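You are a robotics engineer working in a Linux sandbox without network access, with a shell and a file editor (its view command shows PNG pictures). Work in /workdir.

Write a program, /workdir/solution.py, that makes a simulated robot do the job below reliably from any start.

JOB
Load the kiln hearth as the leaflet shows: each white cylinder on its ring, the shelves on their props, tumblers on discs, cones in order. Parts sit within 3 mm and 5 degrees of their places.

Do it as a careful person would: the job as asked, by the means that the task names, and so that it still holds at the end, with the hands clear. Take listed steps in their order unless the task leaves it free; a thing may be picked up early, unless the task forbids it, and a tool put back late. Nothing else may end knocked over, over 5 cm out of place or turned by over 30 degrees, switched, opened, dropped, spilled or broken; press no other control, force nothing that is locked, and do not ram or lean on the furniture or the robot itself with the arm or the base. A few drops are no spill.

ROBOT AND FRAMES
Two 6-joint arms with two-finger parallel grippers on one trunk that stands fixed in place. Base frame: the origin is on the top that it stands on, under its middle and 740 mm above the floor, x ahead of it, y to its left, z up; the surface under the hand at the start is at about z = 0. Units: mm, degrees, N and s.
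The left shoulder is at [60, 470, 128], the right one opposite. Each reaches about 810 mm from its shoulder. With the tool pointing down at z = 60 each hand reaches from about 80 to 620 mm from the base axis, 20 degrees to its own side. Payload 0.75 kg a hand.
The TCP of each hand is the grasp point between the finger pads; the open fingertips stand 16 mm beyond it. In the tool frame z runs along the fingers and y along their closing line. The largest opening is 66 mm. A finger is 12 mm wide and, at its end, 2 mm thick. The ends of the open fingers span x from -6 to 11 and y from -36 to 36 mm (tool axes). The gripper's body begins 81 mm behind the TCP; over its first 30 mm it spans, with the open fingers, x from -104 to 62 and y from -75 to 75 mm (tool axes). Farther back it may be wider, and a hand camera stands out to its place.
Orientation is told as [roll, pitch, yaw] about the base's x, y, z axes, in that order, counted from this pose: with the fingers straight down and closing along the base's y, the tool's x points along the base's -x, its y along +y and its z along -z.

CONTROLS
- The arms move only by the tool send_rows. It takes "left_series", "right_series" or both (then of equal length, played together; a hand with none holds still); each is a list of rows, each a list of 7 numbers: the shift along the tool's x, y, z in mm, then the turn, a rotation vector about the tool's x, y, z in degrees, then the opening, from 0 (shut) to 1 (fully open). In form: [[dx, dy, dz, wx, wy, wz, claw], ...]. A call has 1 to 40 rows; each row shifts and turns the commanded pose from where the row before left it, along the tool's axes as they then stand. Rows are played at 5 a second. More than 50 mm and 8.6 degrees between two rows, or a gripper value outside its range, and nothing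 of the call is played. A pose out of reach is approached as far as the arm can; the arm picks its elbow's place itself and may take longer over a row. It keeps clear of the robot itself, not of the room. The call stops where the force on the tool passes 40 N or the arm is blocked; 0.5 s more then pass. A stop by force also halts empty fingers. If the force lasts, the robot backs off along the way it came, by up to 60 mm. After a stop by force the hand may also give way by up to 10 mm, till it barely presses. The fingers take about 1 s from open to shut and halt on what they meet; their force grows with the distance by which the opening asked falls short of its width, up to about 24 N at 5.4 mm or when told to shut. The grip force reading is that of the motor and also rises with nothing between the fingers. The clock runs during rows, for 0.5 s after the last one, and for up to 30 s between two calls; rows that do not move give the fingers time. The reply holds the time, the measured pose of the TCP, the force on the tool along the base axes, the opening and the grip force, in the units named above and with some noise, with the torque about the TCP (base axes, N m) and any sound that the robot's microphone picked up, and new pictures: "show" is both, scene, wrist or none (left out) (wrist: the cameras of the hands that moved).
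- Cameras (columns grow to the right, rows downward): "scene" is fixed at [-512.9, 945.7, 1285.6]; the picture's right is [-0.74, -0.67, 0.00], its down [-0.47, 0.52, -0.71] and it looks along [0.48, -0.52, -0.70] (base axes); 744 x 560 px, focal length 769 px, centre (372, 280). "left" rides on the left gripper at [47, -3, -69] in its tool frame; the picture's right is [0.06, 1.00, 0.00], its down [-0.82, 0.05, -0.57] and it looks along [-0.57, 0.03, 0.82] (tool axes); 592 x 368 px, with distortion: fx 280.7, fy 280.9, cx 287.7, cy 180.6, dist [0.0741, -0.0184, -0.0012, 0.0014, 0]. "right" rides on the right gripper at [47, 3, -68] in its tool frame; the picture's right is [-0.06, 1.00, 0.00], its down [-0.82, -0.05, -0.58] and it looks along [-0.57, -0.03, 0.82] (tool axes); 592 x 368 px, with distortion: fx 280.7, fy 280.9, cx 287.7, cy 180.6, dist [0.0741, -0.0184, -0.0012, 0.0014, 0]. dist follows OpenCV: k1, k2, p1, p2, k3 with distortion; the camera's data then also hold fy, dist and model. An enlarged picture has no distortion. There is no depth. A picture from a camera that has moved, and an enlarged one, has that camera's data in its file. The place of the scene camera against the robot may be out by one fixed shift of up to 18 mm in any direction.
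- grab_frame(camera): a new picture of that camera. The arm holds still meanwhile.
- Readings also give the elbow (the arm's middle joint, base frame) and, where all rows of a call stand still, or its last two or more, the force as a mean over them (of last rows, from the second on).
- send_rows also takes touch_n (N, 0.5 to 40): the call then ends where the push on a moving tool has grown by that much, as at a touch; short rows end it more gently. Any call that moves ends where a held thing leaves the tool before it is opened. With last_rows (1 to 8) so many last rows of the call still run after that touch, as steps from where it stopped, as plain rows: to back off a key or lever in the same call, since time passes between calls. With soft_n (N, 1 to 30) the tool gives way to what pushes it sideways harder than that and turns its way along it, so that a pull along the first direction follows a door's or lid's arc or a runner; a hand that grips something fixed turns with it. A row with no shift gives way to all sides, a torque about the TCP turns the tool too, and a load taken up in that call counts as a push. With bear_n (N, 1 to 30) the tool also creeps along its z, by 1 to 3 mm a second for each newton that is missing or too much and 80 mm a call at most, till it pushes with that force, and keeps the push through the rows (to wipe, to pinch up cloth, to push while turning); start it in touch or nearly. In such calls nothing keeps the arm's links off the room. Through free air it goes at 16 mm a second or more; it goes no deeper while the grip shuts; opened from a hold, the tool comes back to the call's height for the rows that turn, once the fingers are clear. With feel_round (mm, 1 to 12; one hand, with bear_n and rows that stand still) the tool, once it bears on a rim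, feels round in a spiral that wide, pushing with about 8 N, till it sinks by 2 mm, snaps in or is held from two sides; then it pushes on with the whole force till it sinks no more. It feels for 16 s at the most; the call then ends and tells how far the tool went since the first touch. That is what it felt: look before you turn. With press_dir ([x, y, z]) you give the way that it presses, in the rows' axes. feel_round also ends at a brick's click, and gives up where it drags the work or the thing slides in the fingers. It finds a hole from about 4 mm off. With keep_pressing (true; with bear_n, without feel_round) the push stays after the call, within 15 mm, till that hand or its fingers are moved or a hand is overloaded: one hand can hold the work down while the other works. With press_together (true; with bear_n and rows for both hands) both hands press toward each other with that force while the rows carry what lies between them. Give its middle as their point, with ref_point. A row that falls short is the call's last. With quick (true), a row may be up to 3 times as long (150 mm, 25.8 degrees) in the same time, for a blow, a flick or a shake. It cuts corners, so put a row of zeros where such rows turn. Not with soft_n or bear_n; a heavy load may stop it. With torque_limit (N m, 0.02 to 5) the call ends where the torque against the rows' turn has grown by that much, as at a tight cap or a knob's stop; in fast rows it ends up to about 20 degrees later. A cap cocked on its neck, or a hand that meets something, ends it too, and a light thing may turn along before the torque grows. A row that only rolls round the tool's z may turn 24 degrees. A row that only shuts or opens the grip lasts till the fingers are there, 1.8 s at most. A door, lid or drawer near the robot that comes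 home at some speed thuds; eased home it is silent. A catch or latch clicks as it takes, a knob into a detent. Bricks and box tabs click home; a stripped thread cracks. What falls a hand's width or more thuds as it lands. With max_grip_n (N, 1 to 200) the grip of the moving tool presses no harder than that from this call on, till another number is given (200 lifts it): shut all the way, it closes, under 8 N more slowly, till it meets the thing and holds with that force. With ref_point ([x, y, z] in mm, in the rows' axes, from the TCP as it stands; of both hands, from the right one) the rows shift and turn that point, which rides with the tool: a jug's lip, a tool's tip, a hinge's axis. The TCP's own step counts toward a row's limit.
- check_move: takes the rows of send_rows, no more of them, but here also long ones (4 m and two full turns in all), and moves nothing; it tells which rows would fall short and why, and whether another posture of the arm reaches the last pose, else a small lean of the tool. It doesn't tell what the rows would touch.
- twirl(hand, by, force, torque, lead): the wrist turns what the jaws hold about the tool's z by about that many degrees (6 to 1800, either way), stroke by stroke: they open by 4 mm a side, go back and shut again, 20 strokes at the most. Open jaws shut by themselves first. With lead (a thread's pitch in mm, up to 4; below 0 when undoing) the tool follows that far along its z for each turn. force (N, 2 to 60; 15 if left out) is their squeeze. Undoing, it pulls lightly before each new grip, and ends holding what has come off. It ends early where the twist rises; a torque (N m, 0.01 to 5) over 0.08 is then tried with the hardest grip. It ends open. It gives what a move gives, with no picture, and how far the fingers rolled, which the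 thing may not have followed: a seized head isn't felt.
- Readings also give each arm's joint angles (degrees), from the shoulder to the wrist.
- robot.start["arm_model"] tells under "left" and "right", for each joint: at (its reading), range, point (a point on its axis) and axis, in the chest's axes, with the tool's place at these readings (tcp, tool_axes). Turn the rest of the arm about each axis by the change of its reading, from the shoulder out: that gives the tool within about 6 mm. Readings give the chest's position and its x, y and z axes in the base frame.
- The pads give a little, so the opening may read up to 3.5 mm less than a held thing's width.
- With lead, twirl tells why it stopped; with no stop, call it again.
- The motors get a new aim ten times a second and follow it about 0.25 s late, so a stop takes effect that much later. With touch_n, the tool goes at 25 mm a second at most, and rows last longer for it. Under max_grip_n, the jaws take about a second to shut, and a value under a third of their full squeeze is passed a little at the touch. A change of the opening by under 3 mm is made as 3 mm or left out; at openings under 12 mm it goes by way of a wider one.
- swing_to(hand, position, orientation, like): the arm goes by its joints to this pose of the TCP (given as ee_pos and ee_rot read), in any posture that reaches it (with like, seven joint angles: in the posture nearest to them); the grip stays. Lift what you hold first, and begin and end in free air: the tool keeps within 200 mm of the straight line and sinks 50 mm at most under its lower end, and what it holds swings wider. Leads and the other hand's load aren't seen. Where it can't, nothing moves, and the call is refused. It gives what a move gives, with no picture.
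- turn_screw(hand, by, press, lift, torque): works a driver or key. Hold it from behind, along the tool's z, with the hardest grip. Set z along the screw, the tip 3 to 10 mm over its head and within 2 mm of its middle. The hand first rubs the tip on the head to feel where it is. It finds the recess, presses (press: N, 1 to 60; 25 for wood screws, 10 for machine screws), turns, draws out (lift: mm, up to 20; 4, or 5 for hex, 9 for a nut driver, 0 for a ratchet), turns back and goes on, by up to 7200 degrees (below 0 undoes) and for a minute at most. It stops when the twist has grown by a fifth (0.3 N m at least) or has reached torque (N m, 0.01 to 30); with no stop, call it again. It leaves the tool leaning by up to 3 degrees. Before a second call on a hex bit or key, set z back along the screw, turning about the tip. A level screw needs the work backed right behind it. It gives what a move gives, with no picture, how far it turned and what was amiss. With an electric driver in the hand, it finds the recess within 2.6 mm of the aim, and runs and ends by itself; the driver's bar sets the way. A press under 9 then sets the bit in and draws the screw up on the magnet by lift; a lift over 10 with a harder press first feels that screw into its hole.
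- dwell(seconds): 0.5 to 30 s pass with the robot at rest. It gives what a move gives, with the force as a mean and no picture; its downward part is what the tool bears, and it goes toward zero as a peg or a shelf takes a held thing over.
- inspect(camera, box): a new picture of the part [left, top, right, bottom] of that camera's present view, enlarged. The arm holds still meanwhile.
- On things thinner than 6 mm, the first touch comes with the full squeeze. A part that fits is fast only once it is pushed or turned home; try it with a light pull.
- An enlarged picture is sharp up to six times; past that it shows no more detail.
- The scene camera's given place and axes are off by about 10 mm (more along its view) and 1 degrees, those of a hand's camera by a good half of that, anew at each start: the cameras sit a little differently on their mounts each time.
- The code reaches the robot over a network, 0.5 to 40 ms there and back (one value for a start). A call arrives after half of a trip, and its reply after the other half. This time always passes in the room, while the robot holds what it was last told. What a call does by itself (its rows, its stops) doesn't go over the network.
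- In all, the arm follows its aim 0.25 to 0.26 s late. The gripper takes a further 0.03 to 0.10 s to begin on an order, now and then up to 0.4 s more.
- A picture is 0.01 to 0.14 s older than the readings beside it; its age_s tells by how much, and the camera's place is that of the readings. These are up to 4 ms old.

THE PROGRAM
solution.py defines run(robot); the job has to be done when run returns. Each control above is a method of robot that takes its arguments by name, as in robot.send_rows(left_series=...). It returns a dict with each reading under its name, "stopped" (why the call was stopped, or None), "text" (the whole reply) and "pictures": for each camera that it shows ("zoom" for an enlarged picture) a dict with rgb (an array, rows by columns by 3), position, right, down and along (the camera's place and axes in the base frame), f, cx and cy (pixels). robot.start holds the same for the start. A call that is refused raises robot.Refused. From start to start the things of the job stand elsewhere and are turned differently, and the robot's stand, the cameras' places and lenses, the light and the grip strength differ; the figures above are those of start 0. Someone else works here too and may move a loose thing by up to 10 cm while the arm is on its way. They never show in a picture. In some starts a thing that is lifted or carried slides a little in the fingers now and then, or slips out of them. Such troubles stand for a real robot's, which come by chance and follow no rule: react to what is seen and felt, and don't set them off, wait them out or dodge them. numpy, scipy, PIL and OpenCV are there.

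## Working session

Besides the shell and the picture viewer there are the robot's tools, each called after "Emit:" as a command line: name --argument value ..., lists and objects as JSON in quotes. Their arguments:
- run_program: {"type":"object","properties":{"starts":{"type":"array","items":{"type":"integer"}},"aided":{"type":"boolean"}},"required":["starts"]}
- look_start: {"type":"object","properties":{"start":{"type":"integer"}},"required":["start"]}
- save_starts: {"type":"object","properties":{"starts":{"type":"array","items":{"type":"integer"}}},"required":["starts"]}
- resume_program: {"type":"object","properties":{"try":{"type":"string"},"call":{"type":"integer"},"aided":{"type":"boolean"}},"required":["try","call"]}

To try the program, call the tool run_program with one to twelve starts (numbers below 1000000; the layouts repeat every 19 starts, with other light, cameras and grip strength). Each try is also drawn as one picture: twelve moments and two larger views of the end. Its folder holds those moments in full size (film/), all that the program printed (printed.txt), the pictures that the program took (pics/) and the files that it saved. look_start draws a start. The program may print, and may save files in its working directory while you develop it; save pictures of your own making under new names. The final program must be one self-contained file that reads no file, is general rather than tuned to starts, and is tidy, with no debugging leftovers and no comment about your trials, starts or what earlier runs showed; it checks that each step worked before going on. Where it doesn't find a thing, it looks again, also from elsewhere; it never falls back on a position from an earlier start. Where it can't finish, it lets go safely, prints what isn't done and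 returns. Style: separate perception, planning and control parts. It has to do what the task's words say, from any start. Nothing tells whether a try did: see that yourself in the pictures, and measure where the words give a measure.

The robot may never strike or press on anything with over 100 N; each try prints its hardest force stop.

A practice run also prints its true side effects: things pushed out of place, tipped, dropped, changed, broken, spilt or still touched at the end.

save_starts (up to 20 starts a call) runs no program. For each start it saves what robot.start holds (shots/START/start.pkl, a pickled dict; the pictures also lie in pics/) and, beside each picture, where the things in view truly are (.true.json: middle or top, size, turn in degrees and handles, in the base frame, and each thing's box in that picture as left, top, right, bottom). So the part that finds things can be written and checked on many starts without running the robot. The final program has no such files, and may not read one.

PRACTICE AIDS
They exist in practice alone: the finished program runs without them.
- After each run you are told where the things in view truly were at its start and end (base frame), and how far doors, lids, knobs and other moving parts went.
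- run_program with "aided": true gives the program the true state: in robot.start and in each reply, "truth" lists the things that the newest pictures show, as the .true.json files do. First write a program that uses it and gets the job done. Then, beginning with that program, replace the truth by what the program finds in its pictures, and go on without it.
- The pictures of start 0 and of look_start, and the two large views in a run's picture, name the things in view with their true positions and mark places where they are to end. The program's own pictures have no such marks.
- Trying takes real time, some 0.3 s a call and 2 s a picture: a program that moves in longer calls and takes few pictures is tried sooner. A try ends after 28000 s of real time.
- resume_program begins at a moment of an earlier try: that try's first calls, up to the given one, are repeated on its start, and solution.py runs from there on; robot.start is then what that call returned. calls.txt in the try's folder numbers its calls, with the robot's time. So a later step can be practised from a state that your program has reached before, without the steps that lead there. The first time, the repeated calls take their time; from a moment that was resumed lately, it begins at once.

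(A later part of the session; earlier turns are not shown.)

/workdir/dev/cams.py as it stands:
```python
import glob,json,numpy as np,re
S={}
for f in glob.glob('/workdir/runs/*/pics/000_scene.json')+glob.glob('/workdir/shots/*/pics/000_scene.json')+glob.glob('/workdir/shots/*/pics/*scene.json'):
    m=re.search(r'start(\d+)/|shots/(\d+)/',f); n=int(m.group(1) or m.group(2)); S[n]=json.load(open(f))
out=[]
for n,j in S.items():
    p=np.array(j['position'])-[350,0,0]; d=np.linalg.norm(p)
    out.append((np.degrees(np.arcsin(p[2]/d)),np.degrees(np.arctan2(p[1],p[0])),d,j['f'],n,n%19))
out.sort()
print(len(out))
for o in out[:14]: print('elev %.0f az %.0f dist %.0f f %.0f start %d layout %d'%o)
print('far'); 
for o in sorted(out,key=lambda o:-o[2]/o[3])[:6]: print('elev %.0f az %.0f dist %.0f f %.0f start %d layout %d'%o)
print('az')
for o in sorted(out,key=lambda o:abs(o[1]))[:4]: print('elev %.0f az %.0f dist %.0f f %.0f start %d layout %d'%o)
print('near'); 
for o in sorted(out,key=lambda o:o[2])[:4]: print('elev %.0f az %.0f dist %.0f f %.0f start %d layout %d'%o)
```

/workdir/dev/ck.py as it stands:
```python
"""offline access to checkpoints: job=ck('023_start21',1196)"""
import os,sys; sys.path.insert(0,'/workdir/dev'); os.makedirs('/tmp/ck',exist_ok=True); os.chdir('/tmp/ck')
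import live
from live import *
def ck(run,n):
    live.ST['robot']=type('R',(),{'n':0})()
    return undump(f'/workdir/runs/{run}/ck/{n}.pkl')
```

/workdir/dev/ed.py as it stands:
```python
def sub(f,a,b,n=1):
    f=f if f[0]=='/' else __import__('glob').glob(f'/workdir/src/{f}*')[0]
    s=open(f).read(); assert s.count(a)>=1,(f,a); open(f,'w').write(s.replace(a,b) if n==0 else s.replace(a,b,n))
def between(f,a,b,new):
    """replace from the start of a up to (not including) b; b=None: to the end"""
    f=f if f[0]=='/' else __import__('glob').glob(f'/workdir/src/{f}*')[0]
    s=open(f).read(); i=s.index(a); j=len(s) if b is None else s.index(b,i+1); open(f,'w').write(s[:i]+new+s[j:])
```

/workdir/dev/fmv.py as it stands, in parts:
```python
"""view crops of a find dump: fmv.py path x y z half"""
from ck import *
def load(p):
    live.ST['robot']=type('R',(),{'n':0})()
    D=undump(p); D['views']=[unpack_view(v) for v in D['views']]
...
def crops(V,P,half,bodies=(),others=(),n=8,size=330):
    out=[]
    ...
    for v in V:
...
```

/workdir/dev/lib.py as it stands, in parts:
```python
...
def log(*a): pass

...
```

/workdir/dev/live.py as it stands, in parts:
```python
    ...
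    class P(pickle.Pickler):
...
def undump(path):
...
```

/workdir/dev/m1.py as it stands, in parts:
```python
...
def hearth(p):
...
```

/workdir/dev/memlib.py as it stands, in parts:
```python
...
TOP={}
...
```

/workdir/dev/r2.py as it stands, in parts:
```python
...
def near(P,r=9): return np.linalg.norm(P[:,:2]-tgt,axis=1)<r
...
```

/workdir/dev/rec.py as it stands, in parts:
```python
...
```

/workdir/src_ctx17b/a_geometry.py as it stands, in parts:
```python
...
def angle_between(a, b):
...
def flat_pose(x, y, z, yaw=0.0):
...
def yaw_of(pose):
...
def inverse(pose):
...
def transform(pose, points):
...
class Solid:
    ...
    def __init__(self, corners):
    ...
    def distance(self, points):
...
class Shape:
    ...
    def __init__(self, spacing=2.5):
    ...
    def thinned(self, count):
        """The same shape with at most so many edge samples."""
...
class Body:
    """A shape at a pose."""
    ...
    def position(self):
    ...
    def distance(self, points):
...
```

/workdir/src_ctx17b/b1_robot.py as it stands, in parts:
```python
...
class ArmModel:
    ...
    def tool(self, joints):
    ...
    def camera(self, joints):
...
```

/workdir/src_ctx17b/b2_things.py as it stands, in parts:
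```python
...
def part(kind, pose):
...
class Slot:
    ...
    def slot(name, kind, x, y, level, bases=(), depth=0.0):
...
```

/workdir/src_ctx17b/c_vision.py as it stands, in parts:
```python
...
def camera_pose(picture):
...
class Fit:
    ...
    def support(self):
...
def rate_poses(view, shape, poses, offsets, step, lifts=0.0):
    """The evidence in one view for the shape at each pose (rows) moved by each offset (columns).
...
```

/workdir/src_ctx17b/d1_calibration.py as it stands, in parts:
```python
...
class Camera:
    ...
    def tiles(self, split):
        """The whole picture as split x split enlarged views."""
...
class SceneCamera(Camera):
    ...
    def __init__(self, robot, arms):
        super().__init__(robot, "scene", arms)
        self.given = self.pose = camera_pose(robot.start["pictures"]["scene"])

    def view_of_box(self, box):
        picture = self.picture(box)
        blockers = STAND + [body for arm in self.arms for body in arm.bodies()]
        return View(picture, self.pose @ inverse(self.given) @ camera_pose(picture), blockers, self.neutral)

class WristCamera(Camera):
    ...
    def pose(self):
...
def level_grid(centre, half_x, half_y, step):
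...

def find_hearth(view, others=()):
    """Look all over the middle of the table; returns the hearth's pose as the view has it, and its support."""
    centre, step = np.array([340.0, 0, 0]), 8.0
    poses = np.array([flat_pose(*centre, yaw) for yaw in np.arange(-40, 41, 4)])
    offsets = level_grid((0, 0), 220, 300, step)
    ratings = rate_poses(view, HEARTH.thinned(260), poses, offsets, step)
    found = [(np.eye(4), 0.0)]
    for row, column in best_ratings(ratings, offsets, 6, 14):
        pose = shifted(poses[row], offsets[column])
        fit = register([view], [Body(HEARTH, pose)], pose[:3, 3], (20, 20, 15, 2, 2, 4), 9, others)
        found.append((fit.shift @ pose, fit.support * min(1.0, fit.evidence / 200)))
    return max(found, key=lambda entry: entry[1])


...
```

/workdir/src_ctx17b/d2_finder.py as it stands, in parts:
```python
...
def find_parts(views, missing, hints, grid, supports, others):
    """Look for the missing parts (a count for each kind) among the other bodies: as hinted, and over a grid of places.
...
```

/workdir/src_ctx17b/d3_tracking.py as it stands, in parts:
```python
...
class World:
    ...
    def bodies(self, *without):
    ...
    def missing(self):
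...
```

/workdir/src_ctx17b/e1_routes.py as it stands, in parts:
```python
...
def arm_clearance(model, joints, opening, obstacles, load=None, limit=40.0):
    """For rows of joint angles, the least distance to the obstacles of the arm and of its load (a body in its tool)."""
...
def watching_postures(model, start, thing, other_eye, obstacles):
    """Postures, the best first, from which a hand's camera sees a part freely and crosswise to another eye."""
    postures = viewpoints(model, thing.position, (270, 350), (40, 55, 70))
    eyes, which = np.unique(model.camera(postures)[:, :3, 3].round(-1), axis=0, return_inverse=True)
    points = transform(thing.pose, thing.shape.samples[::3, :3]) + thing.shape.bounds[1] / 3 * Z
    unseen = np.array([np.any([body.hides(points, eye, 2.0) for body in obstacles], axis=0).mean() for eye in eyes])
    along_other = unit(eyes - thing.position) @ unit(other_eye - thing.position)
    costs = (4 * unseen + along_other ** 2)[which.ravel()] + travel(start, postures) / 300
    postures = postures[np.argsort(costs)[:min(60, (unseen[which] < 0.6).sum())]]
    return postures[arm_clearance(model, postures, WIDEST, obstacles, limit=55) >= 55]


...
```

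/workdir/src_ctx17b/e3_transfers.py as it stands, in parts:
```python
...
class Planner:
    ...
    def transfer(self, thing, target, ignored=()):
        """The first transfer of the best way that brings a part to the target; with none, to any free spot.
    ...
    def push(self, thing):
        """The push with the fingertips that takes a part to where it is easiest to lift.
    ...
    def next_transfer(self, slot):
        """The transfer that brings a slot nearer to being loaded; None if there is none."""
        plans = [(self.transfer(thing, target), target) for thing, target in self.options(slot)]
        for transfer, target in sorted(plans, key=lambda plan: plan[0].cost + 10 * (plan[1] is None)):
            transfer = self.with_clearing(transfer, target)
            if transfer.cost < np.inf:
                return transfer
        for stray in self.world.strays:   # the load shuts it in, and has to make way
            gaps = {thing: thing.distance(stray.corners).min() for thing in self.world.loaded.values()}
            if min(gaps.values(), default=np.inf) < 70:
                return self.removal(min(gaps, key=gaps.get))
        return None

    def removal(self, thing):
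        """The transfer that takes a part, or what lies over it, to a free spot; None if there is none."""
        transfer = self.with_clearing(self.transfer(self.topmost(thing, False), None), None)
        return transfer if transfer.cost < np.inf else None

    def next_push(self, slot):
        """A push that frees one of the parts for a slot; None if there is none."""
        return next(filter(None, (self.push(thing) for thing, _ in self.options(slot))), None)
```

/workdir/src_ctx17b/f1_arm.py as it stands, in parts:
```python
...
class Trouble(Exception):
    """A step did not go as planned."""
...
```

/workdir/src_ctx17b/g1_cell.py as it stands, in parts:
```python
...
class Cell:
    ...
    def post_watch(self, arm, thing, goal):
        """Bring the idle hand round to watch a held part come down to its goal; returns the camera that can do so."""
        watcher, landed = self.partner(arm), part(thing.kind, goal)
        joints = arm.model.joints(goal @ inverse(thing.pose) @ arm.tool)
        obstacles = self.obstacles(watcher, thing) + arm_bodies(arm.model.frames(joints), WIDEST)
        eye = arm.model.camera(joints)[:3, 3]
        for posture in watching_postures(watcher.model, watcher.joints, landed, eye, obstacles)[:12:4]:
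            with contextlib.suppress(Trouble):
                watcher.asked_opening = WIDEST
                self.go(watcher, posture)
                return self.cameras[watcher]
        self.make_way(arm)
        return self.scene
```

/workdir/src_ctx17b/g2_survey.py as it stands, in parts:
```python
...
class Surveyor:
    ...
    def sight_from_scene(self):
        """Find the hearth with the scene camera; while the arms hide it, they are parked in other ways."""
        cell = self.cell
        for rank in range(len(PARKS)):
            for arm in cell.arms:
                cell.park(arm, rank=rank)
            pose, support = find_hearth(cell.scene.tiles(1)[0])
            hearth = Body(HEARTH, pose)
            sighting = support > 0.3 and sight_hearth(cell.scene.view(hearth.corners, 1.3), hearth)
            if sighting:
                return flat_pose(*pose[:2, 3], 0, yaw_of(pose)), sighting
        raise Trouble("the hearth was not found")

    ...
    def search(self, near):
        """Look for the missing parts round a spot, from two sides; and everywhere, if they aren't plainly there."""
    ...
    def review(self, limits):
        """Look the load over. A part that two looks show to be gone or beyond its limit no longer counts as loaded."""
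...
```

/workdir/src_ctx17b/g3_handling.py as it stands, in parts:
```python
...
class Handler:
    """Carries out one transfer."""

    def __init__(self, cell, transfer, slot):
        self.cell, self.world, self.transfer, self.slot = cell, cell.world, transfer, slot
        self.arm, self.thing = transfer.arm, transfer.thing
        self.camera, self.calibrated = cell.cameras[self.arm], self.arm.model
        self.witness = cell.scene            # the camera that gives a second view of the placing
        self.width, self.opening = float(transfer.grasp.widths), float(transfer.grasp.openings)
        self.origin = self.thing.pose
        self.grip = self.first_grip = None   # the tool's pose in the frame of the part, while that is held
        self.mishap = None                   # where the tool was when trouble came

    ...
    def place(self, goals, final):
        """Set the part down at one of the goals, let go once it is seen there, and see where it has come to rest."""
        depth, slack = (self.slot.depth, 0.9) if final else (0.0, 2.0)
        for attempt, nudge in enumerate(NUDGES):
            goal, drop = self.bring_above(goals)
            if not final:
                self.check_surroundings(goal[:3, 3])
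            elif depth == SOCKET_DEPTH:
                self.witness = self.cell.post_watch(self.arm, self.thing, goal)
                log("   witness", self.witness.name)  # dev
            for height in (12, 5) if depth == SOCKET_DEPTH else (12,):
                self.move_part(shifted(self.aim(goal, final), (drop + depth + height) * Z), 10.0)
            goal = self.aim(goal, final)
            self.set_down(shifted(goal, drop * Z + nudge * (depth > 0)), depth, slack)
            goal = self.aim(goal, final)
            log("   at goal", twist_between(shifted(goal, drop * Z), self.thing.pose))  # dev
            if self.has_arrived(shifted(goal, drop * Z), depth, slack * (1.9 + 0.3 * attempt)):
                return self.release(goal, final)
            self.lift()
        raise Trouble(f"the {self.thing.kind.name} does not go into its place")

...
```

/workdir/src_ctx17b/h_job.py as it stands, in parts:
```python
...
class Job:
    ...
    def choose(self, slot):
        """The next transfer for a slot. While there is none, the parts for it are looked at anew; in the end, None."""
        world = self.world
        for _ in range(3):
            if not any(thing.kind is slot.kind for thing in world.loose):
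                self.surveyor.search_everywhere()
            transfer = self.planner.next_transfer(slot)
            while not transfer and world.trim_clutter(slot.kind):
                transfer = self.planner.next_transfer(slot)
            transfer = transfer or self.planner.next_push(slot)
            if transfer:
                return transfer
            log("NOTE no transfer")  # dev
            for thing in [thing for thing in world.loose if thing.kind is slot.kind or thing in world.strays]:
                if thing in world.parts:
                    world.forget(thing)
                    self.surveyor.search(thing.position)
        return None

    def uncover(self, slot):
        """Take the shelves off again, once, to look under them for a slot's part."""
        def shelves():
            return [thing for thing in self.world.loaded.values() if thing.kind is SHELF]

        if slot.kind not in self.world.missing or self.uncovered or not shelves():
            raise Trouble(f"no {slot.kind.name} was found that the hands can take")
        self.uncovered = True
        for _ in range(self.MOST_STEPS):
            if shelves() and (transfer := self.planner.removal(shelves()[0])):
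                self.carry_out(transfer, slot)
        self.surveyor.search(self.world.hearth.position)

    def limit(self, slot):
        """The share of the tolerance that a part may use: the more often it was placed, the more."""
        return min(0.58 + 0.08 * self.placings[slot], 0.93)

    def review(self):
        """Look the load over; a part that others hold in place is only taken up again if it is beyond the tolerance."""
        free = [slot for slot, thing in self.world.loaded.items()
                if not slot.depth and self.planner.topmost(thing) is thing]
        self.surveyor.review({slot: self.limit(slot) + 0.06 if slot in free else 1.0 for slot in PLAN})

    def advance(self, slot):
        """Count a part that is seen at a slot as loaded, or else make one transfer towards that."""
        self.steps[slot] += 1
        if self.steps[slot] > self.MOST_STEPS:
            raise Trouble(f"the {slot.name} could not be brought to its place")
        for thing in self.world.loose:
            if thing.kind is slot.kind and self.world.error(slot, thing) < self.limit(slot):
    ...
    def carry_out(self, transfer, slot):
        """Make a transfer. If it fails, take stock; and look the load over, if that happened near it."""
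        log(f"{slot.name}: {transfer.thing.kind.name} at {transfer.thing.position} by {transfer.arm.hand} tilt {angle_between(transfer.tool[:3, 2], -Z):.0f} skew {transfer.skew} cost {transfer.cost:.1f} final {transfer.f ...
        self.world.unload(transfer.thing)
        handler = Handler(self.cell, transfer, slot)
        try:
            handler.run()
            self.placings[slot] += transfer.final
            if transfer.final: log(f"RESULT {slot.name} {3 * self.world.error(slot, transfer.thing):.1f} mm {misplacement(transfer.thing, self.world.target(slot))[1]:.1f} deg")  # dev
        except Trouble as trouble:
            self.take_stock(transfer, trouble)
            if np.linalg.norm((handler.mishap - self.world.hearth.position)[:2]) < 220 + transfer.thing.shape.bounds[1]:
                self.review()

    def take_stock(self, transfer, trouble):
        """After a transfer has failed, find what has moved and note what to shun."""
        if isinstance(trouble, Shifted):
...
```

```bash
cd /workdir; sed -n 140,260p src/b2_things.py; cat dev/ed.py; cat dev/full_stub.py dev/case_stub.py; ls runs/056_start382 runs/056_start382/film | head -50
```

```text
        axis = cross(down, -Z) if abs(down[2]) < 0.999 else X
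        rotation = turn(Z * yaw) @ turn(unit(axis) * angle_between(down, -Z))
        return make_pose(rotation, (x, y, level + (self.shape.corners @ down).max()))

    def yaws(self, down, step):
        """The yaws at which it looks different, when it lies with the given direction down."""
        same = sum(angle_between(symmetry[:3, :3] @ down, down) < 1 for symmetry in self.symmetries)
        return np.linspace(0, 360 / same, 1 if same > 6 else int(np.ceil(360 / same / step)), endpoint=False)


def leaning(towards, angle):
    """The direction that points down in a part that leans by the angle."""
    return np.sin(np.radians(angle)) * towards - np.cos(np.radians(angle)) * Z


def cup(name, diameter, height, tint):
    return Kind(name, Cylinder(diameter / 2, height, 2.0, 1.8, 3.4, 7.0), tint, 0, (-Z, X, Z), (leaning(X, 15),))


def cone(name, tint):
    return Kind(name, cone_shape(), tint, 3, (-Z, unit([-60, 0, 3.22])), (leaning(-X, 25), leaning(-X, 55)))


WHITE = (0.04, -0.02)
WIDE = cup("wide cylinder", 56, 48, WHITE)
MEDIUM = cup("medium cylinder", 46, 54, WHITE)
NARROW = cup("narrow cylinder", 36, 60, WHITE)
GREEN = cup("green tumbler", 42, 52, (-0.21, -0.15))
BLUE = cup("blue tumbler", 42, 52, (-0.24, 0.34))
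PROP = Kind("prop", Shape().add_box(rectangle(54, 26), -37.5, 37.5, (1, 0, 1)), (0.21, -0.31), 2,
            (-Z, Y, X), (leaning(Y, 22), leaning(X, 16)), True)
SHELF = Kind("shelf", shelf_shape(), (0.04, -0.15), 2, (-Z, Z), (), True, 0.08)
DISC = Kind("disc", Cylinder(25.96, 8, 1.0, 1.0), (0.52, -0.31), 0, (-Z,), (leaning(X, 15), leaning(X, 40)), True)
PLAQUE = Kind("plaque", plaque_shape(), (0.01, 0.02), 1, (-Z, Z, X, -X, Y, -Y), (leaning(X, 18), leaning(-X, 18)))
TILE = Kind("tile", tile_shape(), (0.47, -0.18), 2, (-Z, unit([47.2, 0, 13.3]), Y), (leaning(Y, 15), leaning(X, 15)))
YELLOW = cone("yellow cone", (0.12, -0.76))
PINK = cone("pink cone", (0.43, 0.11))
PURPLE = cone("purple cone", (0.22, 0.47))
CONES = [YELLOW, PINK, PURPLE]
KINDS = [WIDE, MEDIUM, NARROW, GREEN, BLUE, PROP, SHELF, DISC, PLAQUE, TILE, *CONES]
COUNTS = {kind: {PROP: 4, SHELF: 2, DISC: 2}.get(kind, 1) for kind in KINDS}


@dataclass(eq=False)
class Part(Body):
    """A body of a kind."""
    kind: Kind = None
    sure: bool = True   # whether it has been plainly seen

    @property
    def surface(self):
        return transform(self.pose, np.vstack([solid.surface for solid in self.shape.solids]))


def part(kind, pose):
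    return Part(kind.shape, pose, kind)


def twins(thing, others):
    """A cone's mirror images in its faces share many edges with it; these are the ones that would rest better."""
    def oddness(pose):
        downs = -(pose @ thing.kind.symmetries)[:, 2, :3]
        lean = min(angle_between(downs, rest).min() for rest in thing.kind.rests)
        sunk = -min(body.distance(transform(pose, thing.shape.corners)).min() for body in supports)
        return lean + 3 * max(sunk - 1, 0)

    if thing.kind not in CONES:
        return []
    supports = [GROUND, *(body for body in others if body.shape in (HEARTH, SHELF.shape, *BOARDS.values()))]
    foot, top = (np.array([-radius / 2, 0, z]) for radius, z in zip(CONE_RADII, (-30, 30)))
    images = thing.pose @ thing.kind.symmetries @ motion(np.append(np.zeros(3), 180 * unit(top - foot)), foot)
    return [part(thing.kind, pose) for pose in images if oddness(pose) < oddness(thing.pose) - 2]


@dataclass(eq=False)
class Slot:
    """A place in the leaflet: its pose in the hearth's frame, and the places that it rests on."""
    name: str
    kind: Kind
    pose: np.ndarray
    bases: tuple = ()
    depth: float = 0.0   # of the recess that it goes into

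    @property
    def level(self):
        return transform(self.pose, self.kind.shape.corners)[:, 2].min()


def leaflet_plan():
    """The places in the order of the leaflet's steps."""
    def slot(name, kind, x, y, level, bases=(), depth=0.0):
        return Slot(name, kind, kind.resting(-Z, x, y, level - depth, 0), tuple(bases), depth)

    def top(base):
        return transform(base.pose, base.kind.shape.corners)[:, 2].max()

    rows, sides = {"rear": 43, "front": -43}, {"left": 1, "right": -1}
    cups = [slot(kind.name, kind, *RINGS[ring][1:], HEARTH_TOP)
            for ring, kind in (("narrow", NARROW), ("wide", WIDE), ("medium", MEDIUM))]
    props = {(row, side): slot(f"{row} {side} prop", PROP, x, 94 * sides[side], HEARTH_TOP, (), POCKET_DEPTH)
             for side in ("right", "left") for row, x in rows.items()}
    rear, front = (slot(f"{row} shelf", SHELF, x, 0, top(props[row, "left"]), [props[row, side] for side in sides])
                   for row, x in rows.items())
    discs = [slot(f"{side} disc", DISC, 43, 55 * sign, top(rear), [rear]) for side, sign in sides.items()]
    tumblers = [slot(kind.name, kind, *disc.pose[:2, 3], top(disc), [disc]) for kind, disc in zip((GREEN, BLUE), discs)]
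    plaque = slot("plaque", PLAQUE, -43, 40, top(front), [front])
    tile = slot("tile", TILE, -43, -65, top(front), [front])
    cones = [slot(kind.name, kind, -43, 40 + y, top(plaque), [plaque], SOCKET_DEPTH)
             for kind, y in zip(CONES, SOCKETS)]
    return [*cups, *props.values(), rear, front, *discs, *tumblers, plaque, tile, *cones]


PLAN = leaflet_plan()
LEVELS = {kind: np.array([0, BOARD_TOP, SLAT_TOP, *(slot.level for slot in PLAN if slot.kind in (kind, WIDE, DISC))])
          for kind in KINDS}
LEVELS[SHELF] = LEVELS[SHELF][LEVELS[SHELF] != BOARD_TOP]   # on a board, the shelves lie on its slats
def sub(f,a,b,n=1):
    f=f if f[0]=='/' else __import__('glob').glob(f'/workdir/src/{f}*')[0]
    s=open(f).read(); assert s.count(a)>=1,(f,a); open(f,'w').write(s.replace(a,b) if n==0 else s.replace(a,b,n))
def between(f,a,b,new):
    """replace from the start of a up to (not including) b; b=None: to the end"""
    f=f if f[0]=='/' else __import__('glob').glob(f'/workdir/src/{f}*')[0]
    s=open(f).read(); i=s.index(a); j=len(s) if b is None else s.index(b,i+1); open(f,'w').write(s[:i]+new+s[j:])
import sys; sys.path.insert(0,'/workdir/dev')
from live import *
def run(robot):
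    job=begin(robot)
    try:
        if job.world.table is None: job.prepare()
        job.work()
    except Exception:
        log(traceback.format_exc()); print(traceback.format_exc()[-200:])
    job.withdraw(); dump(job,'end.pkl')
    log('END',len(job.world.loaded),f"t={max(x.reply['time_s'] for x in job.cell.arms):.0f} cpu={time.process_time():.0f} mem={resource.getrusage(0).ru_maxrss//1000}")
    print('loaded',len(job.world.loaded))
import sys; sys.path.insert(0,'/workdir/dev')
from live import *
def run(robot):
    job=begin(robot); ST.update(cap=ST['base']+CAP,fails=8,until=ST['loaded0']+MORE)
    try:
        job.work()
    except Exception:
        log(traceback.format_exc()[-600:]); print(traceback.format_exc()[-100:])
    job.withdraw(); dump(job,'end.pkl')
    log('END',len(job.world.loaded),f"t={max(x.reply['time_s'] for x in job.cell.arms):.0f} cpu={time.process_time():.0f} mem={resource.getrusage(0).ru_maxrss//1000}")
    print('loaded',len(job.world.loaded))
MORE,CAP=map(int,(open('/workdir/more.txt').read()+' 700').split()[:2])
runs/056_start382:
calls.pkl
calls.txt
ck
end.pkl
film
film.png
fm
log.txt
pics
printed.txt
snap
solution.py
trace.pkl

runs/056_start382/film:
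00_0s.png
01_35s.png
02_68s.png
03_101s.png
04_132s.png
05_197s.png
06_249s.png
07_309s.png
08_388s.png
09_482s.png
10_600s.png
11_722s.png
```

```bash
cd /workdir; tail -30 runs/056_start382/log.txt | cut -c1-220; cat dev/live.py
```

```text
[590]   check medium cylinder 0.13 sup 0.61/45
[590]   check rear right prop 0.24 sup 0.86/72
[590]   check front right prop 0.30 sup 0.69/81
[590]   check rear left prop 0.17 sup 0.88/86
[590]   check front left prop 0.27 sup 0.86/98
[590]   check rear shelf 0.30 sup 0.80/471
[590]   check front shelf 0.22 sup 0.72/418
[590]   check left disc 0.26 sup 0.91/159
[590] CHECKPOINT t=685 cpu=136 mem=272
[590] NOTE no transfer
[605]   found disc [485.29 -51.29   4.33] tilt 1 sup 0.80 col 0.94
[605] NOTE no transfer
[620]   found disc [485.48 -51.64   4.52] tilt 1 sup 0.82 col 0.94
[620] NOTE no transfer
[635]   found disc [485.11 -51.63   4.81] tilt 1 sup 0.84 col 0.94
[635] Traceback (most recent call last):
  File "solution.py", line 7, in run
    job.work()
    ~~~~~~~~^^
  File "/workdir/src/h_job.py", line 111, in work
    self.advance(self.open_slots[0])
    ~~~~~~~~~~~~^^^^^^^^^^^^^^^^^^^^
  File "/workdir/src/h_job.py", line 80, in advance
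    return self.carry_out(transfer, slot) if transfer else self.uncover(slot)
                                                           ~~~~~~~~~~~~^^^^^^
  File "/workdir/src/h_job.py", line 53, in uncover
    raise Trouble(f"no {slot.kind.name} was found that the hands can take")
lib.Trouble: no disc was found that the hands can take

[635] END 10 t=722 cpu=146 mem=272
"""dev hooks for live runs: log, snap, checkpoint, resume"""
import lib,os,io,traceback,resource
from lib import *
from rec import Rec
G=vars(lib); ST={'n':0,'robot':None,'base':0,'t':0}
OUT=open('log.txt','a')
def now():
    return ST['base']+ST['robot'].n
def log(*a):
    print(f"[{now()}]",*a,file=OUT,flush=True)
os.makedirs('snap',exist_ok=True)
def snap(name,views,bodies,others=()):
    for i,v in enumerate(views):
        cv2.imwrite(f'snap/{now():04d}_{name}{i}.jpg',draw(v,bodies,others),[1,80])
    nm={id(v):k for k,v in statics().items()}
    pk=lambda B:[(nm.get(id(b.shape)) or [s.corners for s in b.shape.solids],b.pose) for b in B]
    pickle.dump(dict(views=[{**pack0(v),'rgb':cv2.imencode('.jpg',v.rgb,[1,96,cv2.IMWRITE_JPEG_SAMPLING_FACTOR,cv2.IMWRITE_JPEG_SAMPLING_FACTOR_444])[1]} for v in views],bodies=pk(bodies),others=pk(others)),open(f'snap/{now():04d}_{name}.pkl','wb'))
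def pack0(v): return dict(f=v.focal,cx=v.centre[0]+.5,cy=v.centre[1]+.5,pose=v.pose,blk=[([s.corners for s in b.shape.solids],b.pose) for b in v.blockers])
def statics():
    d={}
    for k,v in G.items():
        if isinstance(v,(Shape,Kind,Body)): d[k]=v
    for i,s in enumerate(PLAN): d[f'slot{i}']=s
    for k in KINDS: d['shape '+k.name]=k.shape
    for k,v in BOARDS.items(): d[f'board{k}']=v
    d['robot']=ST['robot']
    return d
def dump(o,path):
    ids={id(v):k for k,v in statics().items()}
    class P(pickle.Pickler):
        def persistent_id(s,x): return ids.get(id(x))
    with open(path,'wb') as f: P(f).dump(o)
def undump(path):
    d=statics()
    class U(pickle.Unpickler):
        def persistent_load(s,k): return d[k]
    return U(open(path,'rb')).load()
def checkpoint(job):
    if now()>ST.get('cap',2100) or len(job.planner.failures)-ST.get('fails0',0)>ST.get('fails',12): raise RuntimeError('dev cap')
    if len(job.world.loaded)>=ST.get('until',99): raise RuntimeError('dev done')
    os.makedirs('ck',exist_ok=True); dump(job,f'ck/{now()}.pkl'); a=job.cell.arms
    log(f"CHECKPOINT t={max(x.reply['time_s'] for x in a):.0f} cpu={time.process_time():.0f} mem={resource.getrusage(0).ru_maxrss//1000}")
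def probe(h,goal,label):
    if not ST.get('probe'): return
    m=h.arm.model; t0=h.arm.tool; V=h.look_over_load(goal); t=part(h.thing.kind,h.thing.pose); top=transform(goal,Z*t.shape.corners[:,2].max())
    out=[]
    for lean in (0.05,3):
        f=register(V[:1],[t],top,(3,3,3,lean,lean,2),2.5,h.others); out+=[twist_between(nearest_symmetry(t.kind,goal,t.pose),f.shift@t.pose,top),f'{f.support:.2f}']
    log('   PROBE',label,'top',*out,'tool',twist_between(goal@h.grip,t0)[:3],h.arm.force); snap(label,V,[Body(t.shape,f.shift@t.pose)],h.others); h.arm.model=m
TR=open('trace.pkl','ab')
def trace(arm,trail,ways,free):
    pickle.dump(dict(n=now(),side=arm.side,start=trail[0],goal=trail[-1],rows=len(trail)-3,way=ways[-1],sag=arm.sag,band=arm.band,end=arm.joints,free=free,hold=arm.holding,t=arm.reply['time_s']),TR); TR.flush()
G.update(trace=trace,probe=probe,log=log,snap=snap,checkpoint=checkpoint)
def begin(robot):
    r=Rec(robot,ST.get("keep",False)); ST['robot']=r
    if robot.start['time_s']>1:
        resume=[l.strip() for l in open('/workdir/resume.txt') if l.split('/')[-3].split('_')[1]==os.getcwd().split('/')[-1].split('_')[1]][-1]; log('RESUME',resume)
        ST['base']=int(os.path.basename(resume)[:-4]); job=undump(resume)
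        vars(job).setdefault('uncovered',False); vars(job.planner).setdefault('random',np.random.default_rng(0)); vars(job.world).setdefault('trimmings',Counter())
        if abs(max(a.reply['time_s'] for a in job.cell.arms)-robot.start['time_s'])>8:
            for a in job.cell.arms: a.note(robot.start); a.anchor(); a.asked_opening=WIDEST
        ST['loaded0']=len(job.world.loaded); ST['fails0']=len(job.planner.failures)
        return job
    return Job(r)

# ---- dumps of the finder's inputs, and forced drops (practice only)
def pack_view(v):
    return {**pack0(v),'neutral':v.neutral,'rgb':cv2.imencode('.jpg',v.rgb,[1,96,cv2.IMWRITE_JPEG_SAMPLING_FACTOR,cv2.IMWRITE_JPEG_SAMPLING_FACTOR_444])[1]}
def unpack_view(d):
    v=unpack(d); v.neutral=d['neutral']; return v
def truth_now():
    return vars(ST['robot']).get('truth')
def dump_search(name,views,world,**more):
    d=ST.get('fmdir','fm'); os.makedirs(d,exist_ok=True)
    dump(dict(views=[pack_view(v) for v in views],world=world,truth=truth_now(),**more),f'{d}/{ST["robot"].n+ST["base"]}_{name}.pkl')
G['dump_search']=dump_search
def force_drops(p,seed,first=0):
    rng=np.random.default_rng(seed); send=Arm.send; raise_part=Handler.raise_part; D={'left':None,'n':{}}
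    def raising(h):
        k=h.slot.name; D['left']=None
        if rng.random()<p and D['n'].get(k,0)<1 and PLAN.index(h.slot)>=first:
            D['left']=rng.uniform(40,200) if rng.random()<0.7 else rng.uniform(200,400); D['h']=h
        return raise_part(h)
    def sending(arm,rows):
        if D['left'] is not None and arm.holding and D['h'].arm is arm and D['h'].grip is not None:
            s=np.cumsum([np.linalg.norm(r[:3]) for r in rows])
            if s[-1]>D['left'] and max(np.linalg.norm(r[:3]) for r in rows)>6:
                k=int(np.searchsorted(s,D['left']))+1; D['left']=None; h=D['h']; D['n'][h.slot.name]=1
                send(arm,rows[:k]); arm.asked_opening=min(WIDEST,arm.opening+12); send(arm,[[0.]*6]*5)
                arm.anchor(); log('FORCED DROP',h.thing.kind.name,arm.tool[:3,3])
                arm.asked_opening=0; send(arm,[[0.]*6]*3)
                raise Trouble('forced drop')
            D['left']-=s[-1]
        return send(arm,rows)
    Handler.raise_part=raising; Arm.send=sending
```

View /workdir/runs/056_start382/film/11_722s.png

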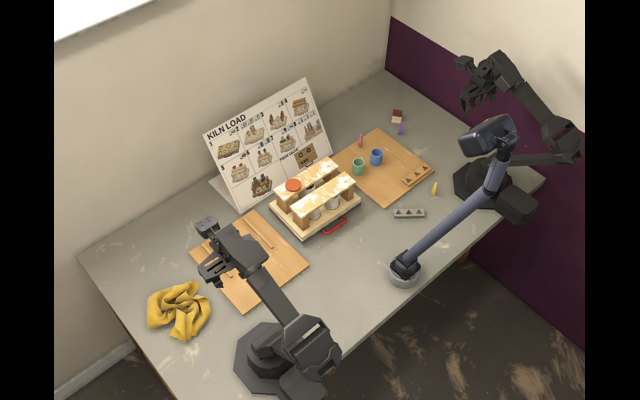

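```bash
cd /workdir/dev; cat > y1.py <<'EOF'
from ck import *
job=ck('056_start382',590); w=job.world; P=job.planner
d=[t for t in w.loose if t.kind is DISC][0]
print(d.position, w.hearth.position, yaw_of(w.hearth.pose), w.fixtures[0].position, yaw_of(w.fixtures[0].pose))
print('in hearth', transform(inverse(w.hearth.pose),d.position), 'in leaflet', transform(inverse(w.fixtures[0].pose),d.position))
t=time.time(); print(P.transfer(d,None).cost, P.push(d), time.time()-t)
order=[s for s in PLAN if s in w.loaded]
import copy
for names in (['left disc','rear shelf'],['left disc','rear shelf','rear right prop'],['left disc','rear shelf','front shelf','rear right prop'],[s.name for s in order]):
    keep=list(w.parts); w.parts=[p for p in keep if not any(w.loaded[s] is p for s in order if s.name in names)]
    t=time.time(); p=P.push(d)
    print(names, P.transfer(d,None).cost, p and (p.cost,p.goal[:3,3],p.tool[:3,2],p.arm.hand), round(time.time()-t,1))
    w.parts=keep
EOF
python y1.py
```

```text
[484.59 -51.46   4.  ] [370.29  38.24   0.  ] -1.737131340620879 [516.27  32.05   0.  ] 0.2005146511923809
in hearth [116.97 -86.19   4.  ] in leaflet [-31.98 -83.4    4.  ]
inf None 1.3631503582000732
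['left disc', 'rear shelf'] inf None 1.4
['left disc', 'rear shelf', 'rear right prop'] inf (np.float64(37.709874180904876), array([484.59, -96.46,   4.  ]), array([ 0.13,  0.22, -0.97]), 'right') 1.4
['left disc', 'rear shelf', 'front shelf', 'rear right prop'] inf (np.float64(37.787471216665075), array([484.59, -96.46,   4.  ]), array([ 0.13,  0.22, -0.97]), 'right') 1.5
['narrow cylinder', 'wide cylinder', 'medium cylinder', 'rear right prop', 'front right prop', 'rear left prop', 'front left prop', 'rear shelf', 'front shelf', 'left disc'] inf (np.float64(38.806203806409314), array([484.59, -96.46,   4.  ]), array([ 0.13,  0.22, -0.97]), 'right') 1.6
```

```bash
cd /workdir; cp -r src src_ctx18; cd dev; python - <<'EOF'
from ed import *
# 1: coarse search for the hearth in an enlarged view
sub('d1','''def find_hearth(view, others=()):
    """Look all over the middle of the table; returns the hearth's pose as the view has it, and its support."""
    centre, step = np.array([340.0, 0, 0]), 8.0
    poses = np.array([flat_pose(*centre, yaw) for yaw in np.arange(-40, 41, 4)])
    offsets = level_grid((0, 0), 220, 300, step)
    ratings = rate_poses(view, HEARTH.thinned(260), poses, offsets, step)
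''','''def find_hearth(camera):
    """Look all over the middle of the table; returns the hearth's pose as the camera has it, and its support."""
    centre, step = np.array([340.0, 0, 0]), 8.0
    poses = np.array([flat_pose(*centre, yaw) for yaw in np.arange(-40, 41, 4)])
    offsets = level_grid((0, 0), 220, 300, step)
    view = camera.view(centre + offsets, 1.4)
    ratings = rate_poses(view, HEARTH.thinned(260), poses, offsets, step)
''')
sub('d1','(20, 20, 15, 2, 2, 4), 9, others)','(20, 20, 15, 2, 2, 4), 9)')
sub('g2','find_hearth(cell.scene.tiles(1)[0])','find_hearth(cell.scene)',0)
sub('g2','''            hearth = Body(HEARTH, pose)
            sighting =''','''            hearth = Body(HEARTH, pose)
            log("coarse hearth", pose[:3, 3], yaw_of(pose), support)  # dev
            sighting =''')
# 2: the partner's camera as witness
sub('d1','''        self.given = self.pose = camera_pose(robot.start["pictures"]["scene"])
''','''        self.given = self.pose = camera_pose(robot.start["pictures"]["scene"])

    def is_low_over(self, point):
        """Whether it sees a point so flatly that it can hardly tell a height from a distance."""
        return angle_between(self.pose[:3, 3] - point, Z) > 58
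''')
sub('g3','''    def __init__(self, cell, transfer, slot):
        self.cell, self.world, self.transfer, self.slot = cell, cell.world, transfer, slot
''','''    def __init__(self, cell, transfer, slot, anew):
        self.cell, self.world, self.transfer, self.slot = cell, cell.world, transfer, slot
        self.delicate = anew or slot.depth == SOCKET_DEPTH or cell.scene.is_low_over(transfer.goal[:3, 3])
''')
sub('g3','''            elif depth == SOCKET_DEPTH:
                self.witness''','''            elif self.delicate:
                self.witness''')
sub('h_','Handler(self.cell, transfer, slot)','Handler(self.cell, transfer, slot, self.placings[slot] > 0)')
sub('g1','''        for posture in watching_postures(watcher.model, watcher.joints, landed, eye, obstacles)[:12:4]:''','''        for posture in watching_postures(watcher.model, watcher.joints, landed, eye, obstacles)[:12:4]:''')
sub('e1','''    return postures[arm_clearance(model, postures, WIDEST, obstacles, limit=55) >= 55]''','''    return postures[arm_clearance(model, postures, WIDEST, [*obstacles, thing], limit=55) >= 55]''')
# 3: digging out
between('e3','''        for stray in self.world.strays:   # the load shuts it in''','''    def removal(self''','''        return next(filter(None, map(self.unloading, self.world.strays)), None)

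''')
sub('e3','''    def next_push(self, slot):''','''    def unloading(self, thing):
        """The transfer that takes off the loaded part nearest to one that the load shuts in; None if there is none."""
        gaps = {other: other.distance(thing.corners).min() for other in self.world.loaded.values()}
        return self.removal(min(gaps, key=gaps.get)) if min(gaps.values(), default=np.inf) < 70 else None

    def next_push(self, slot):''')
between('h_','''    def uncover(self, slot):''','''    def limit(self''','''    def uncover(self, slot):
        """Take the shelves off again, once, to look under them for a slot's part."""
        def shelves():
            return [thing for thing in self.world.loaded.values() if thing.kind is SHELF]

        if self.uncovered or not shelves():
            raise Trouble(f"no {slot.kind.name} was found that the hands can take")
        self.uncovered = True
        for _ in range(self.MOST_STEPS):
            if shelves() and (transfer := self.planner.removal(shelves()[0])):
                self.carry_out(transfer, slot)
        self.surveyor.search(self.world.hearth.position)

    def dig_out(self, slot):
        """Unload what shuts in a slot's part, till that can be pushed free and laid on a free spot."""
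        planner, spot = self.planner, self.world.hearth.position
        for _ in range(self.MOST_STEPS):
            things = [thing for thing in self.world.loose if thing.kind is slot.kind]
            if not things:
                return
            thing = min(things, key=lambda each: np.linalg.norm(each.position - spot))
            transfer = planner.removal(thing) or planner.push(thing) or planner.unloading(thing)
            if not transfer:
                raise Trouble(f"the hands can't take the {slot.kind.name} where it lies")
            if self.carry_out(transfer, slot) and transfer.thing is thing:
                return
            spot = thing.position

''')
sub('h_','''        return self.carry_out(transfer, slot) if transfer else self.uncover(slot)
''','''        if transfer:
            return self.carry_out(transfer, slot)
        return self.uncover(slot) if slot.kind in self.world.missing else self.dig_out(slot)
''')
sub('h_','''        """Make a transfer. If it fails, take stock; and look the load over, if that happened near it."""''','''        """Make a transfer; returns whether it worked. If not, take stock, and look the load over if it was near."""''')
sub('h_','''                self.review()

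    def take_stock''','''                self.review()
        return handler.mishap is None

    def take_stock''')
EOF
cd /workdir; python dev/cams.py | head -30; cat dev/mem2.py; cat dev/lib.py
```

```text
203
elev 18 az 119 dist 2327 f 769 start 385 layout 5
elev 19 az 106 dist 1074 f 757 start 1098 layout 15
elev 19 az 108 dist 1500 f 769 start 1055 layout 10
elev 21 az 127 dist 1080 f 769 start 395 layout 15
elev 25 az 124 dist 2259 f 769 start 1053 layout 8
elev 27 az 110 dist 1101 f 714 start 366 layout 5
elev 27 az 112 dist 1010 f 769 start 1042 layout 16
elev 30 az 140 dist 1049 f 758 start 318 layout 14
elev 34 az 113 dist 2266 f 769 start 1051 layout 6
elev 34 az 141 dist 1004 f 691 start 1068 layout 4
elev 34 az 138 dist 1944 f 769 start 18 layout 18
elev 35 az 138 dist 1825 f 769 start 301 layout 16
elev 35 az 130 dist 2227 f 769 start 313 layout 9
elev 35 az 114 dist 1769 f 769 start 1089 layout 6
far
elev 38 az 117 dist 2428 f 769 start 322 layout 18
elev 36 az 115 dist 2383 f 769 start 1022 layout 15
elev 18 az 119 dist 2327 f 769 start 385 layout 5
elev 39 az 140 dist 2319 f 769 start 383 layout 3
elev 42 az 118 dist 2314 f 769 start 1059 layout 14
elev 42 az 119 dist 2312 f 769 start 1085 layout 2
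az
elev 19 az 106 dist 1074 f 757 start 1098 layout 15
elev 19 az 108 dist 1500 f 769 start 1055 layout 10
elev 27 az 110 dist 1101 f 714 start 366 layout 5
elev 45 az 112 dist 1151 f 495 start 357 layout 15
near
elev 57 az -179 dist 758 f 299 start 325 layout 2
elev 34 az 141 dist 1004 f 691 start 1068 layout 4
from memlib import *
from fmv import *
rep("import"); watch(int(os.environ.get("D",4))) if os.environ.get("W") else 0
D=load('/workdir/runs/052_start355/fm/214_find.pkl'); w=D['world']; V=D['views']; rep('views'); print(len(V),Counter(tuple(v.size) for v in V))
w.parts=[]; w.forgotten=[]; t=time.time()
for v in V: v.clear
rep('clear'); report(3)
offsets = [(BOARDS[1], 280 * Y), (BOARDS[-1], -280 * Y), (LEAFLET, 160 * X), (TABLETOP, -20 * X)]
found=find_fixtures(V,[(s,w.hearth.position+o) for s,o in offsets],w.hearth); rep('fixtures'); report(4)
print(*[f"{b.position[:2]} {yaw_of(b.pose):.1f} {f.support:.2f};" for b, f in found],f'{time.time()-t:.0f}s')
w.fixtures=w.fixtures[:1]
found=find_parts(V,w.missing,[],D['grid'],w.supports,w.bodies(*w.clutter)); rep('parts'); report()
print(f'{time.time()-t:.0f}s',[(c.part.kind.name,c.part.position.round(1),f'{c.fit.support:.2f}') for c in found])
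w.parts=[c.part for c in found]
find_clutter(V,w.bodies(),w.table); rep('clutter'); report(3)
import glob,pickle,sys,time
for _f in sorted(glob.glob('/workdir/src/*.py')):
    exec(compile(open(_f).read(),_f,'exec'),globals())
from mont import mont
np.set_printoptions(precision=2,suppress=True,linewidth=180)
def undist(p):
    if 'dist' not in p: return p
    K=np.array([[p['f'],0,p['cx']-.5],[0,p['fy'],p['cy']-.5],[0,0,1]]);K2=K.copy();K2[1,1]=p['f']
    return {**p,'rgb':cv2.undistort(p['rgb'],K,np.array(p['dist']),None,K2)}
def draw(view,bodies,others=(),col=(0,0,255),im=None,k=1):
    if im is None: im=cv2.resize(view.rgb[:,:,::-1],None,fx=k,fy=k,interpolation=cv2.INTER_CUBIC)
    if not bodies: return im
    e=visible_edges(view,bodies,others)
    for u,w in zip(view.project(e.points)[0],e.weights):
        u=(u+.5)*k-.5
        cv2.circle(im,(int(u[0]*16),int(u[1]*16)),14,col if w>0.4 else (255,0,255),-1,cv2.LINE_AA,4)
    return im
def pack(v):
    return dict(rgb=cv2.imencode('.png',v.rgb)[1],f=v.focal,cx=v.centre[0]+.5,cy=v.centre[1]+.5,pose=v.pose,blk=[([s.corners for s in b.shape.solids],b.pose) for b in v.blockers])
_SC={}
def _sol(c):
    k=c.tobytes()
    if k not in _SC: _SC[k]=Solid(c)
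    return _SC[k]
def unpack(d):
    return View({**d,'rgb':cv2.imdecode(d['rgb'],1)},d['pose'],[Body(solids_shape(*map(_sol,cs)),p) for cs,p in d['blk']])
def ortho(views,x0,x1,y0,y1,z,k=2.0,grid=50):
    """top view: up = +x, left = +y; median of views"""
    xs=x1-(np.arange(int((x1-x0)*k))+.5)/k; ys=y1-(np.arange(int((y1-y0)*k))+.5)/k
    P=np.stack(np.broadcast_arrays(xs[:,None],ys[None],z),-1).astype(np.float32); A=0;W=1e-6
    for v in views:
        u,d=v.project(P); u=u.astype(np.float32)
        im=cv2.remap(v.rgb,u,None,cv2.INTER_LINEAR).astype(np.float32)
        cl=cv2.resize(v.clear,tuple(v.size),interpolation=cv2.INTER_NEAREST)
        ok=(cv2.remap(cl,u,None,cv2.INTER_LINEAR)>.99)&(d>30); w=(ok*np.abs(unit(P-v.eye)[...,2])**8)[...,None]; A=A+im*w; W=W+w
    import warnings; warnings.simplefilter('ignore')
    im=(A/W).astype(np.uint8)[:,:,::-1].copy()
    if grid:
        for x in range(int(np.ceil(x0/grid))*grid,int(x1),grid):
            r=int((x1-x)*k); im[r:r+1,::4]=(255,0,0); cv2.putText(im,str(x),(0,r),0,.4,(255,0,0))
        for y in range(int(np.ceil(y0/grid))*grid,int(y1),grid):
            c=int((y1-y)*k); im[::4,c:c+1]=(255,0,0); cv2.putText(im,str(y),(c,10),0,.4,(255,0,0))
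    return im
def log(*a): pass

def named():
    d={k:v for k,v in globals().items() if isinstance(v,Shape)}
    d.update({'shape '+k.name:k.shape for k in KINDS}); d.update({f'board{k}':v for k,v in BOARDS.items()}); return d
def load_snap(path):
    D=pickle.load(open(path,'rb')); N=named(); K={id(k.shape):k for k in KINDS}
    def body(n,p):
        sh=N[n] if isinstance(n,str) else solids_shape(*map(_sol,n))
        return part(K[id(sh)],p) if id(sh) in K else Body(sh,p)
    return [unpack(v) for v in D['views']],[body(*b) for b in D['bodies']],[body(*b) for b in D['others']]
```

```bash
cd /workdir/dev; cat > reg.py <<'EOF'
"""finder regression: reg.py tag part/parts ; wipes the loose parts of whole-table dumps and looks for them again"""
from fmv import *
import json
tag=sys.argv[1]; k,n=map(int,sys.argv[2].split('/'))
L=[l.split() for l in open('/workdir/dev/reg.txt')][k::n]
for (p,) in L:
    D=load(p); w=D['world']; V=D['views']; old=list(w.loose); w.parts=[t for t in w.parts if t not in old]; w.forgotten=[]
    t=time.process_time()
    found=find_parts(V,w.missing,[],D['grid'],w.supports,w.bodies(*w.clutter))
    miss=[f'{o.kind.name}{o.position.round()}' for o in old if not any(c.part.kind is o.kind and np.linalg.norm(c.part.position-o.position)<6 for c in found)]
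    extra=[f'{c.part.kind.name}{c.part.position.round()}{c.fit.support:.2f}' for c in found if not any(c.part.kind is o.kind and np.linalg.norm(c.part.position-o.position)<6 for o in old)]
    print(p.split('runs/')[1],f'{time.process_time()-t:.0f}s need {sum(w.missing.values())} found {len(found)} plain {sum(c.plain for c in found)} minsup {min([c.fit.support for c in found]+[1]):.2f} MISS',*miss,'EXTRA',*extra,file=open(f'/workdir/dev/reg_{tag}.out','a'),flush=True)
EOF
cat > y2.py <<'EOF'
from fmv import *
for p in sorted(glob.glob('/workdir/runs/*/fm/*_find.pkl')):
    if os.path.getsize(p)<6e6: continue
    live.ST['robot']=type('R',(),{'n':0})()
    try: D=undump(p)
    except Exception as e: print(p,'ERR'); continue
    a,b=D['grid']; w=D['world']
    if abs(b-a)[1]>1000:
        eye=D['views'][-1]['pose'][:3,3]; print(p,len(D['views']),len(w.loose),len(w.loaded),[k.name for k in w.missing],f'elev {90-angle_between(eye-w.hearth.position,Z):.0f}')
EOF
python y2.py
```

```text
/workdir/runs/038_start210/fm/1116_find.pkl 76 9 8 ['shelf'] elev 43
/workdir/runs/038_start210/fm/1231_find.pkl 76 9 8 ['shelf'] elev 43
/workdir/runs/038_start210/fm/1512_find.pkl 76 9 8 ['shelf'] elev 43
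/workdir/runs/038_start210/fm/1697_find.pkl 76 9 8 ['shelf'] elev 43
/workdir/runs/038_start210/fm/2117_find.pkl 76 9 8 ['shelf'] elev 43
/workdir/runs/038_start210/fm/2243_find.pkl 76 9 8 ['shelf'] elev 43
/workdir/runs/038_start210/fm/2580_find.pkl 76 9 8 ['shelf'] elev 43
/workdir/runs/038_start210/fm/2695_find.pkl 76 9 8 ['shelf'] elev 43
/workdir/runs/038_start210/fm/2917_find.pkl 76 9 8 ['shelf'] elev 43
/workdir/runs/038_start210/fm/3053_find.pkl 76 11 6 ['shelf'] elev 43
/workdir/runs/038_start210/fm/728_find.pkl 76 10 7 ['shelf'] elev 43
/workdir/runs/038_start210/fm/822_find.pkl 76 10 7 ['shelf'] elev 43
/workdir/runs/038_start213/fm/1032_find.pkl 61 10 7 ['shelf'] elev 31
/workdir/runs/038_start213/fm/1166_find.pkl 77 11 5 ['prop', 'shelf'] elev 31
/workdir/runs/038_start213/fm/1261_find.pkl 77 11 5 ['prop', 'shelf'] elev 31
/workdir/runs/038_start213/fm/1399_find.pkl 61 10 6 ['prop', 'shelf'] elev 31
/workdir/runs/038_start213/fm/1494_find.pkl 77 10 6 ['prop', 'shelf'] elev 31
/workdir/runs/038_start213/fm/1589_find.pkl 77 10 6 ['prop', 'shelf'] elev 31
/workdir/runs/038_start213/fm/1664_find.pkl 61 11 6 ['prop'] elev 31
/workdir/runs/038_start213/fm/1759_find.pkl 77 11 6 ['prop'] elev 31
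/workdir/runs/038_start213/fm/1854_find.pkl 77 11 6 ['prop'] elev 31
/workdir/runs/038_start213/fm/1929_find.pkl 61 11 6 ['prop'] elev 31
/workdir/runs/038_start213/fm/2024_find.pkl 77 11 6 ['prop'] elev 31
/workdir/runs/038_start213/fm/2119_find.pkl 77 11 6 ['prop'] elev 31
/workdir/runs/038_start213/fm/2194_find.pkl 61 11 6 ['prop'] elev 31
/workdir/runs/038_start213/fm/2308_find.pkl 77 11 6 ['prop'] elev 31
/workdir/runs/038_start213/fm/2463_find.pkl 77 11 6 ['prop'] elev 31
/workdir/runs/038_start213/fm/2568_find.pkl 61 11 6 ['prop'] elev 31
/workdir/runs/038_start213/fm/2693_find.pkl 77 11 6 ['prop'] elev 31
/workdir/runs/038_start213/fm/2824_find.pkl 77 11 6 ['prop'] elev 31
/workdir/runs/038_start213/fm/2929_find.pkl 61 11 6 ['prop'] elev 31
/workdir/runs/038_start213/fm/808_find.pkl 77 10 7 ['shelf'] elev 31
/workdir/runs/038_start213/fm/957_find.pkl 77 10 7 ['shelf'] elev 31
/workdir/runs/038_start215/fm/1051_find.pkl 75 10 7 ['shelf'] elev 51
/workdir/runs/038_start215/fm/1263_find.pkl 75 9 8 ['shelf'] elev 51
/workdir/runs/038_start215/fm/1511_find.pkl 75 9 8 ['shelf'] elev 51
/workdir/runs/038_start215/fm/1823_find.pkl 75 9 7 ['prop', 'shelf'] elev 51
/workdir/runs/038_start215/fm/2009_find.pkl 75 10 7 ['prop'] elev 51
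/workdir/runs/038_start215/fm/212_find.pkl 75 17 0 ['prop'] elev 51
/workdir/runs/038_start215/fm/2496_find.pkl 75 9 8 ['shelf'] elev 51
/workdir/runs/038_start215/fm/2745_find.pkl 75 9 8 ['shelf'] elev 51
/workdir/runs/038_start215/fm/810_find.pkl 75 9 8 ['shelf'] elev 51
/workdir/runs/045_start213/fm/1002_find.pkl 77 12 5 ['prop'] elev 31
/workdir/runs/045_start213/fm/1328_find.pkl 61 11 6 ['shelf'] elev 31
/workdir/runs/045_start213/fm/1448_find.pkl 77 11 6 ['shelf'] elev 31
/workdir/runs/045_start213/fm/868_find.pkl 77 10 7 ['shelf'] elev 31
/workdir/runs/046_start213/fm/1002_find.pkl 77 12 5 ['prop'] elev 31
/workdir/runs/046_start213/fm/1077_find.pkl 61 12 5 ['prop'] elev 31
/workdir/runs/046_start213/fm/868_find.pkl 77 10 7 ['shelf'] elev 31
/workdir/runs/051_start328/fm/213_find.pkl 73 17 0 ['prop'] elev 73
/workdir/runs/051_start338/fm/220_find.pkl 77 15 0 ['prop', 'shelf'] elev 37
/workdir/runs/052_start342/fm/208_find.pkl 73 17 0 ['yellow cone'] elev 67
/workdir/runs/052_start355/fm/1361_find.pkl 74 2 15 ['yellow cone'] elev 36
/workdir/runs/052_start355/fm/1537_find.pkl 74 2 15 ['yellow cone'] elev 36
/workdir/runs/052_start355/fm/1629_find.pkl 74 2 15 ['yellow cone'] elev 36
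/workdir/runs/052_start355/fm/1793_find.pkl 74 2 15 ['yellow cone'] elev 36
/workdir/runs/052_start355/fm/1885_find.pkl 74 2 15 ['yellow cone'] elev 36
/workdir/runs/052_start355/fm/2049_find.pkl 74 2 15 ['yellow cone'] elev 36
/workdir/runs/052_start355/fm/214_find.pkl 74 15 0 ['prop'] elev 36
/workdir/runs/054_start355/fm/1537_find.pkl 74 2 15 ['yellow cone'] elev 36
/workdir/runs/054_start355/fm/1629_find.pkl 74 2 15 ['yellow cone'] elev 36
/workdir/runs/054_start355/fm/1793_find.pkl 74 2 15 ['yellow cone'] elev 36
/workdir/runs/054_start355/fm/1885_find.pkl 74 2 15 ['yellow cone'] elev 36
/workdir/runs/056_start395/fm/208_find.pkl 73 16 0 ['prop', 'shelf'] elev 22
/workdir/runs/056_start395/fm/686_find.pkl 73 9 8 ['shelf'] elev 22
```

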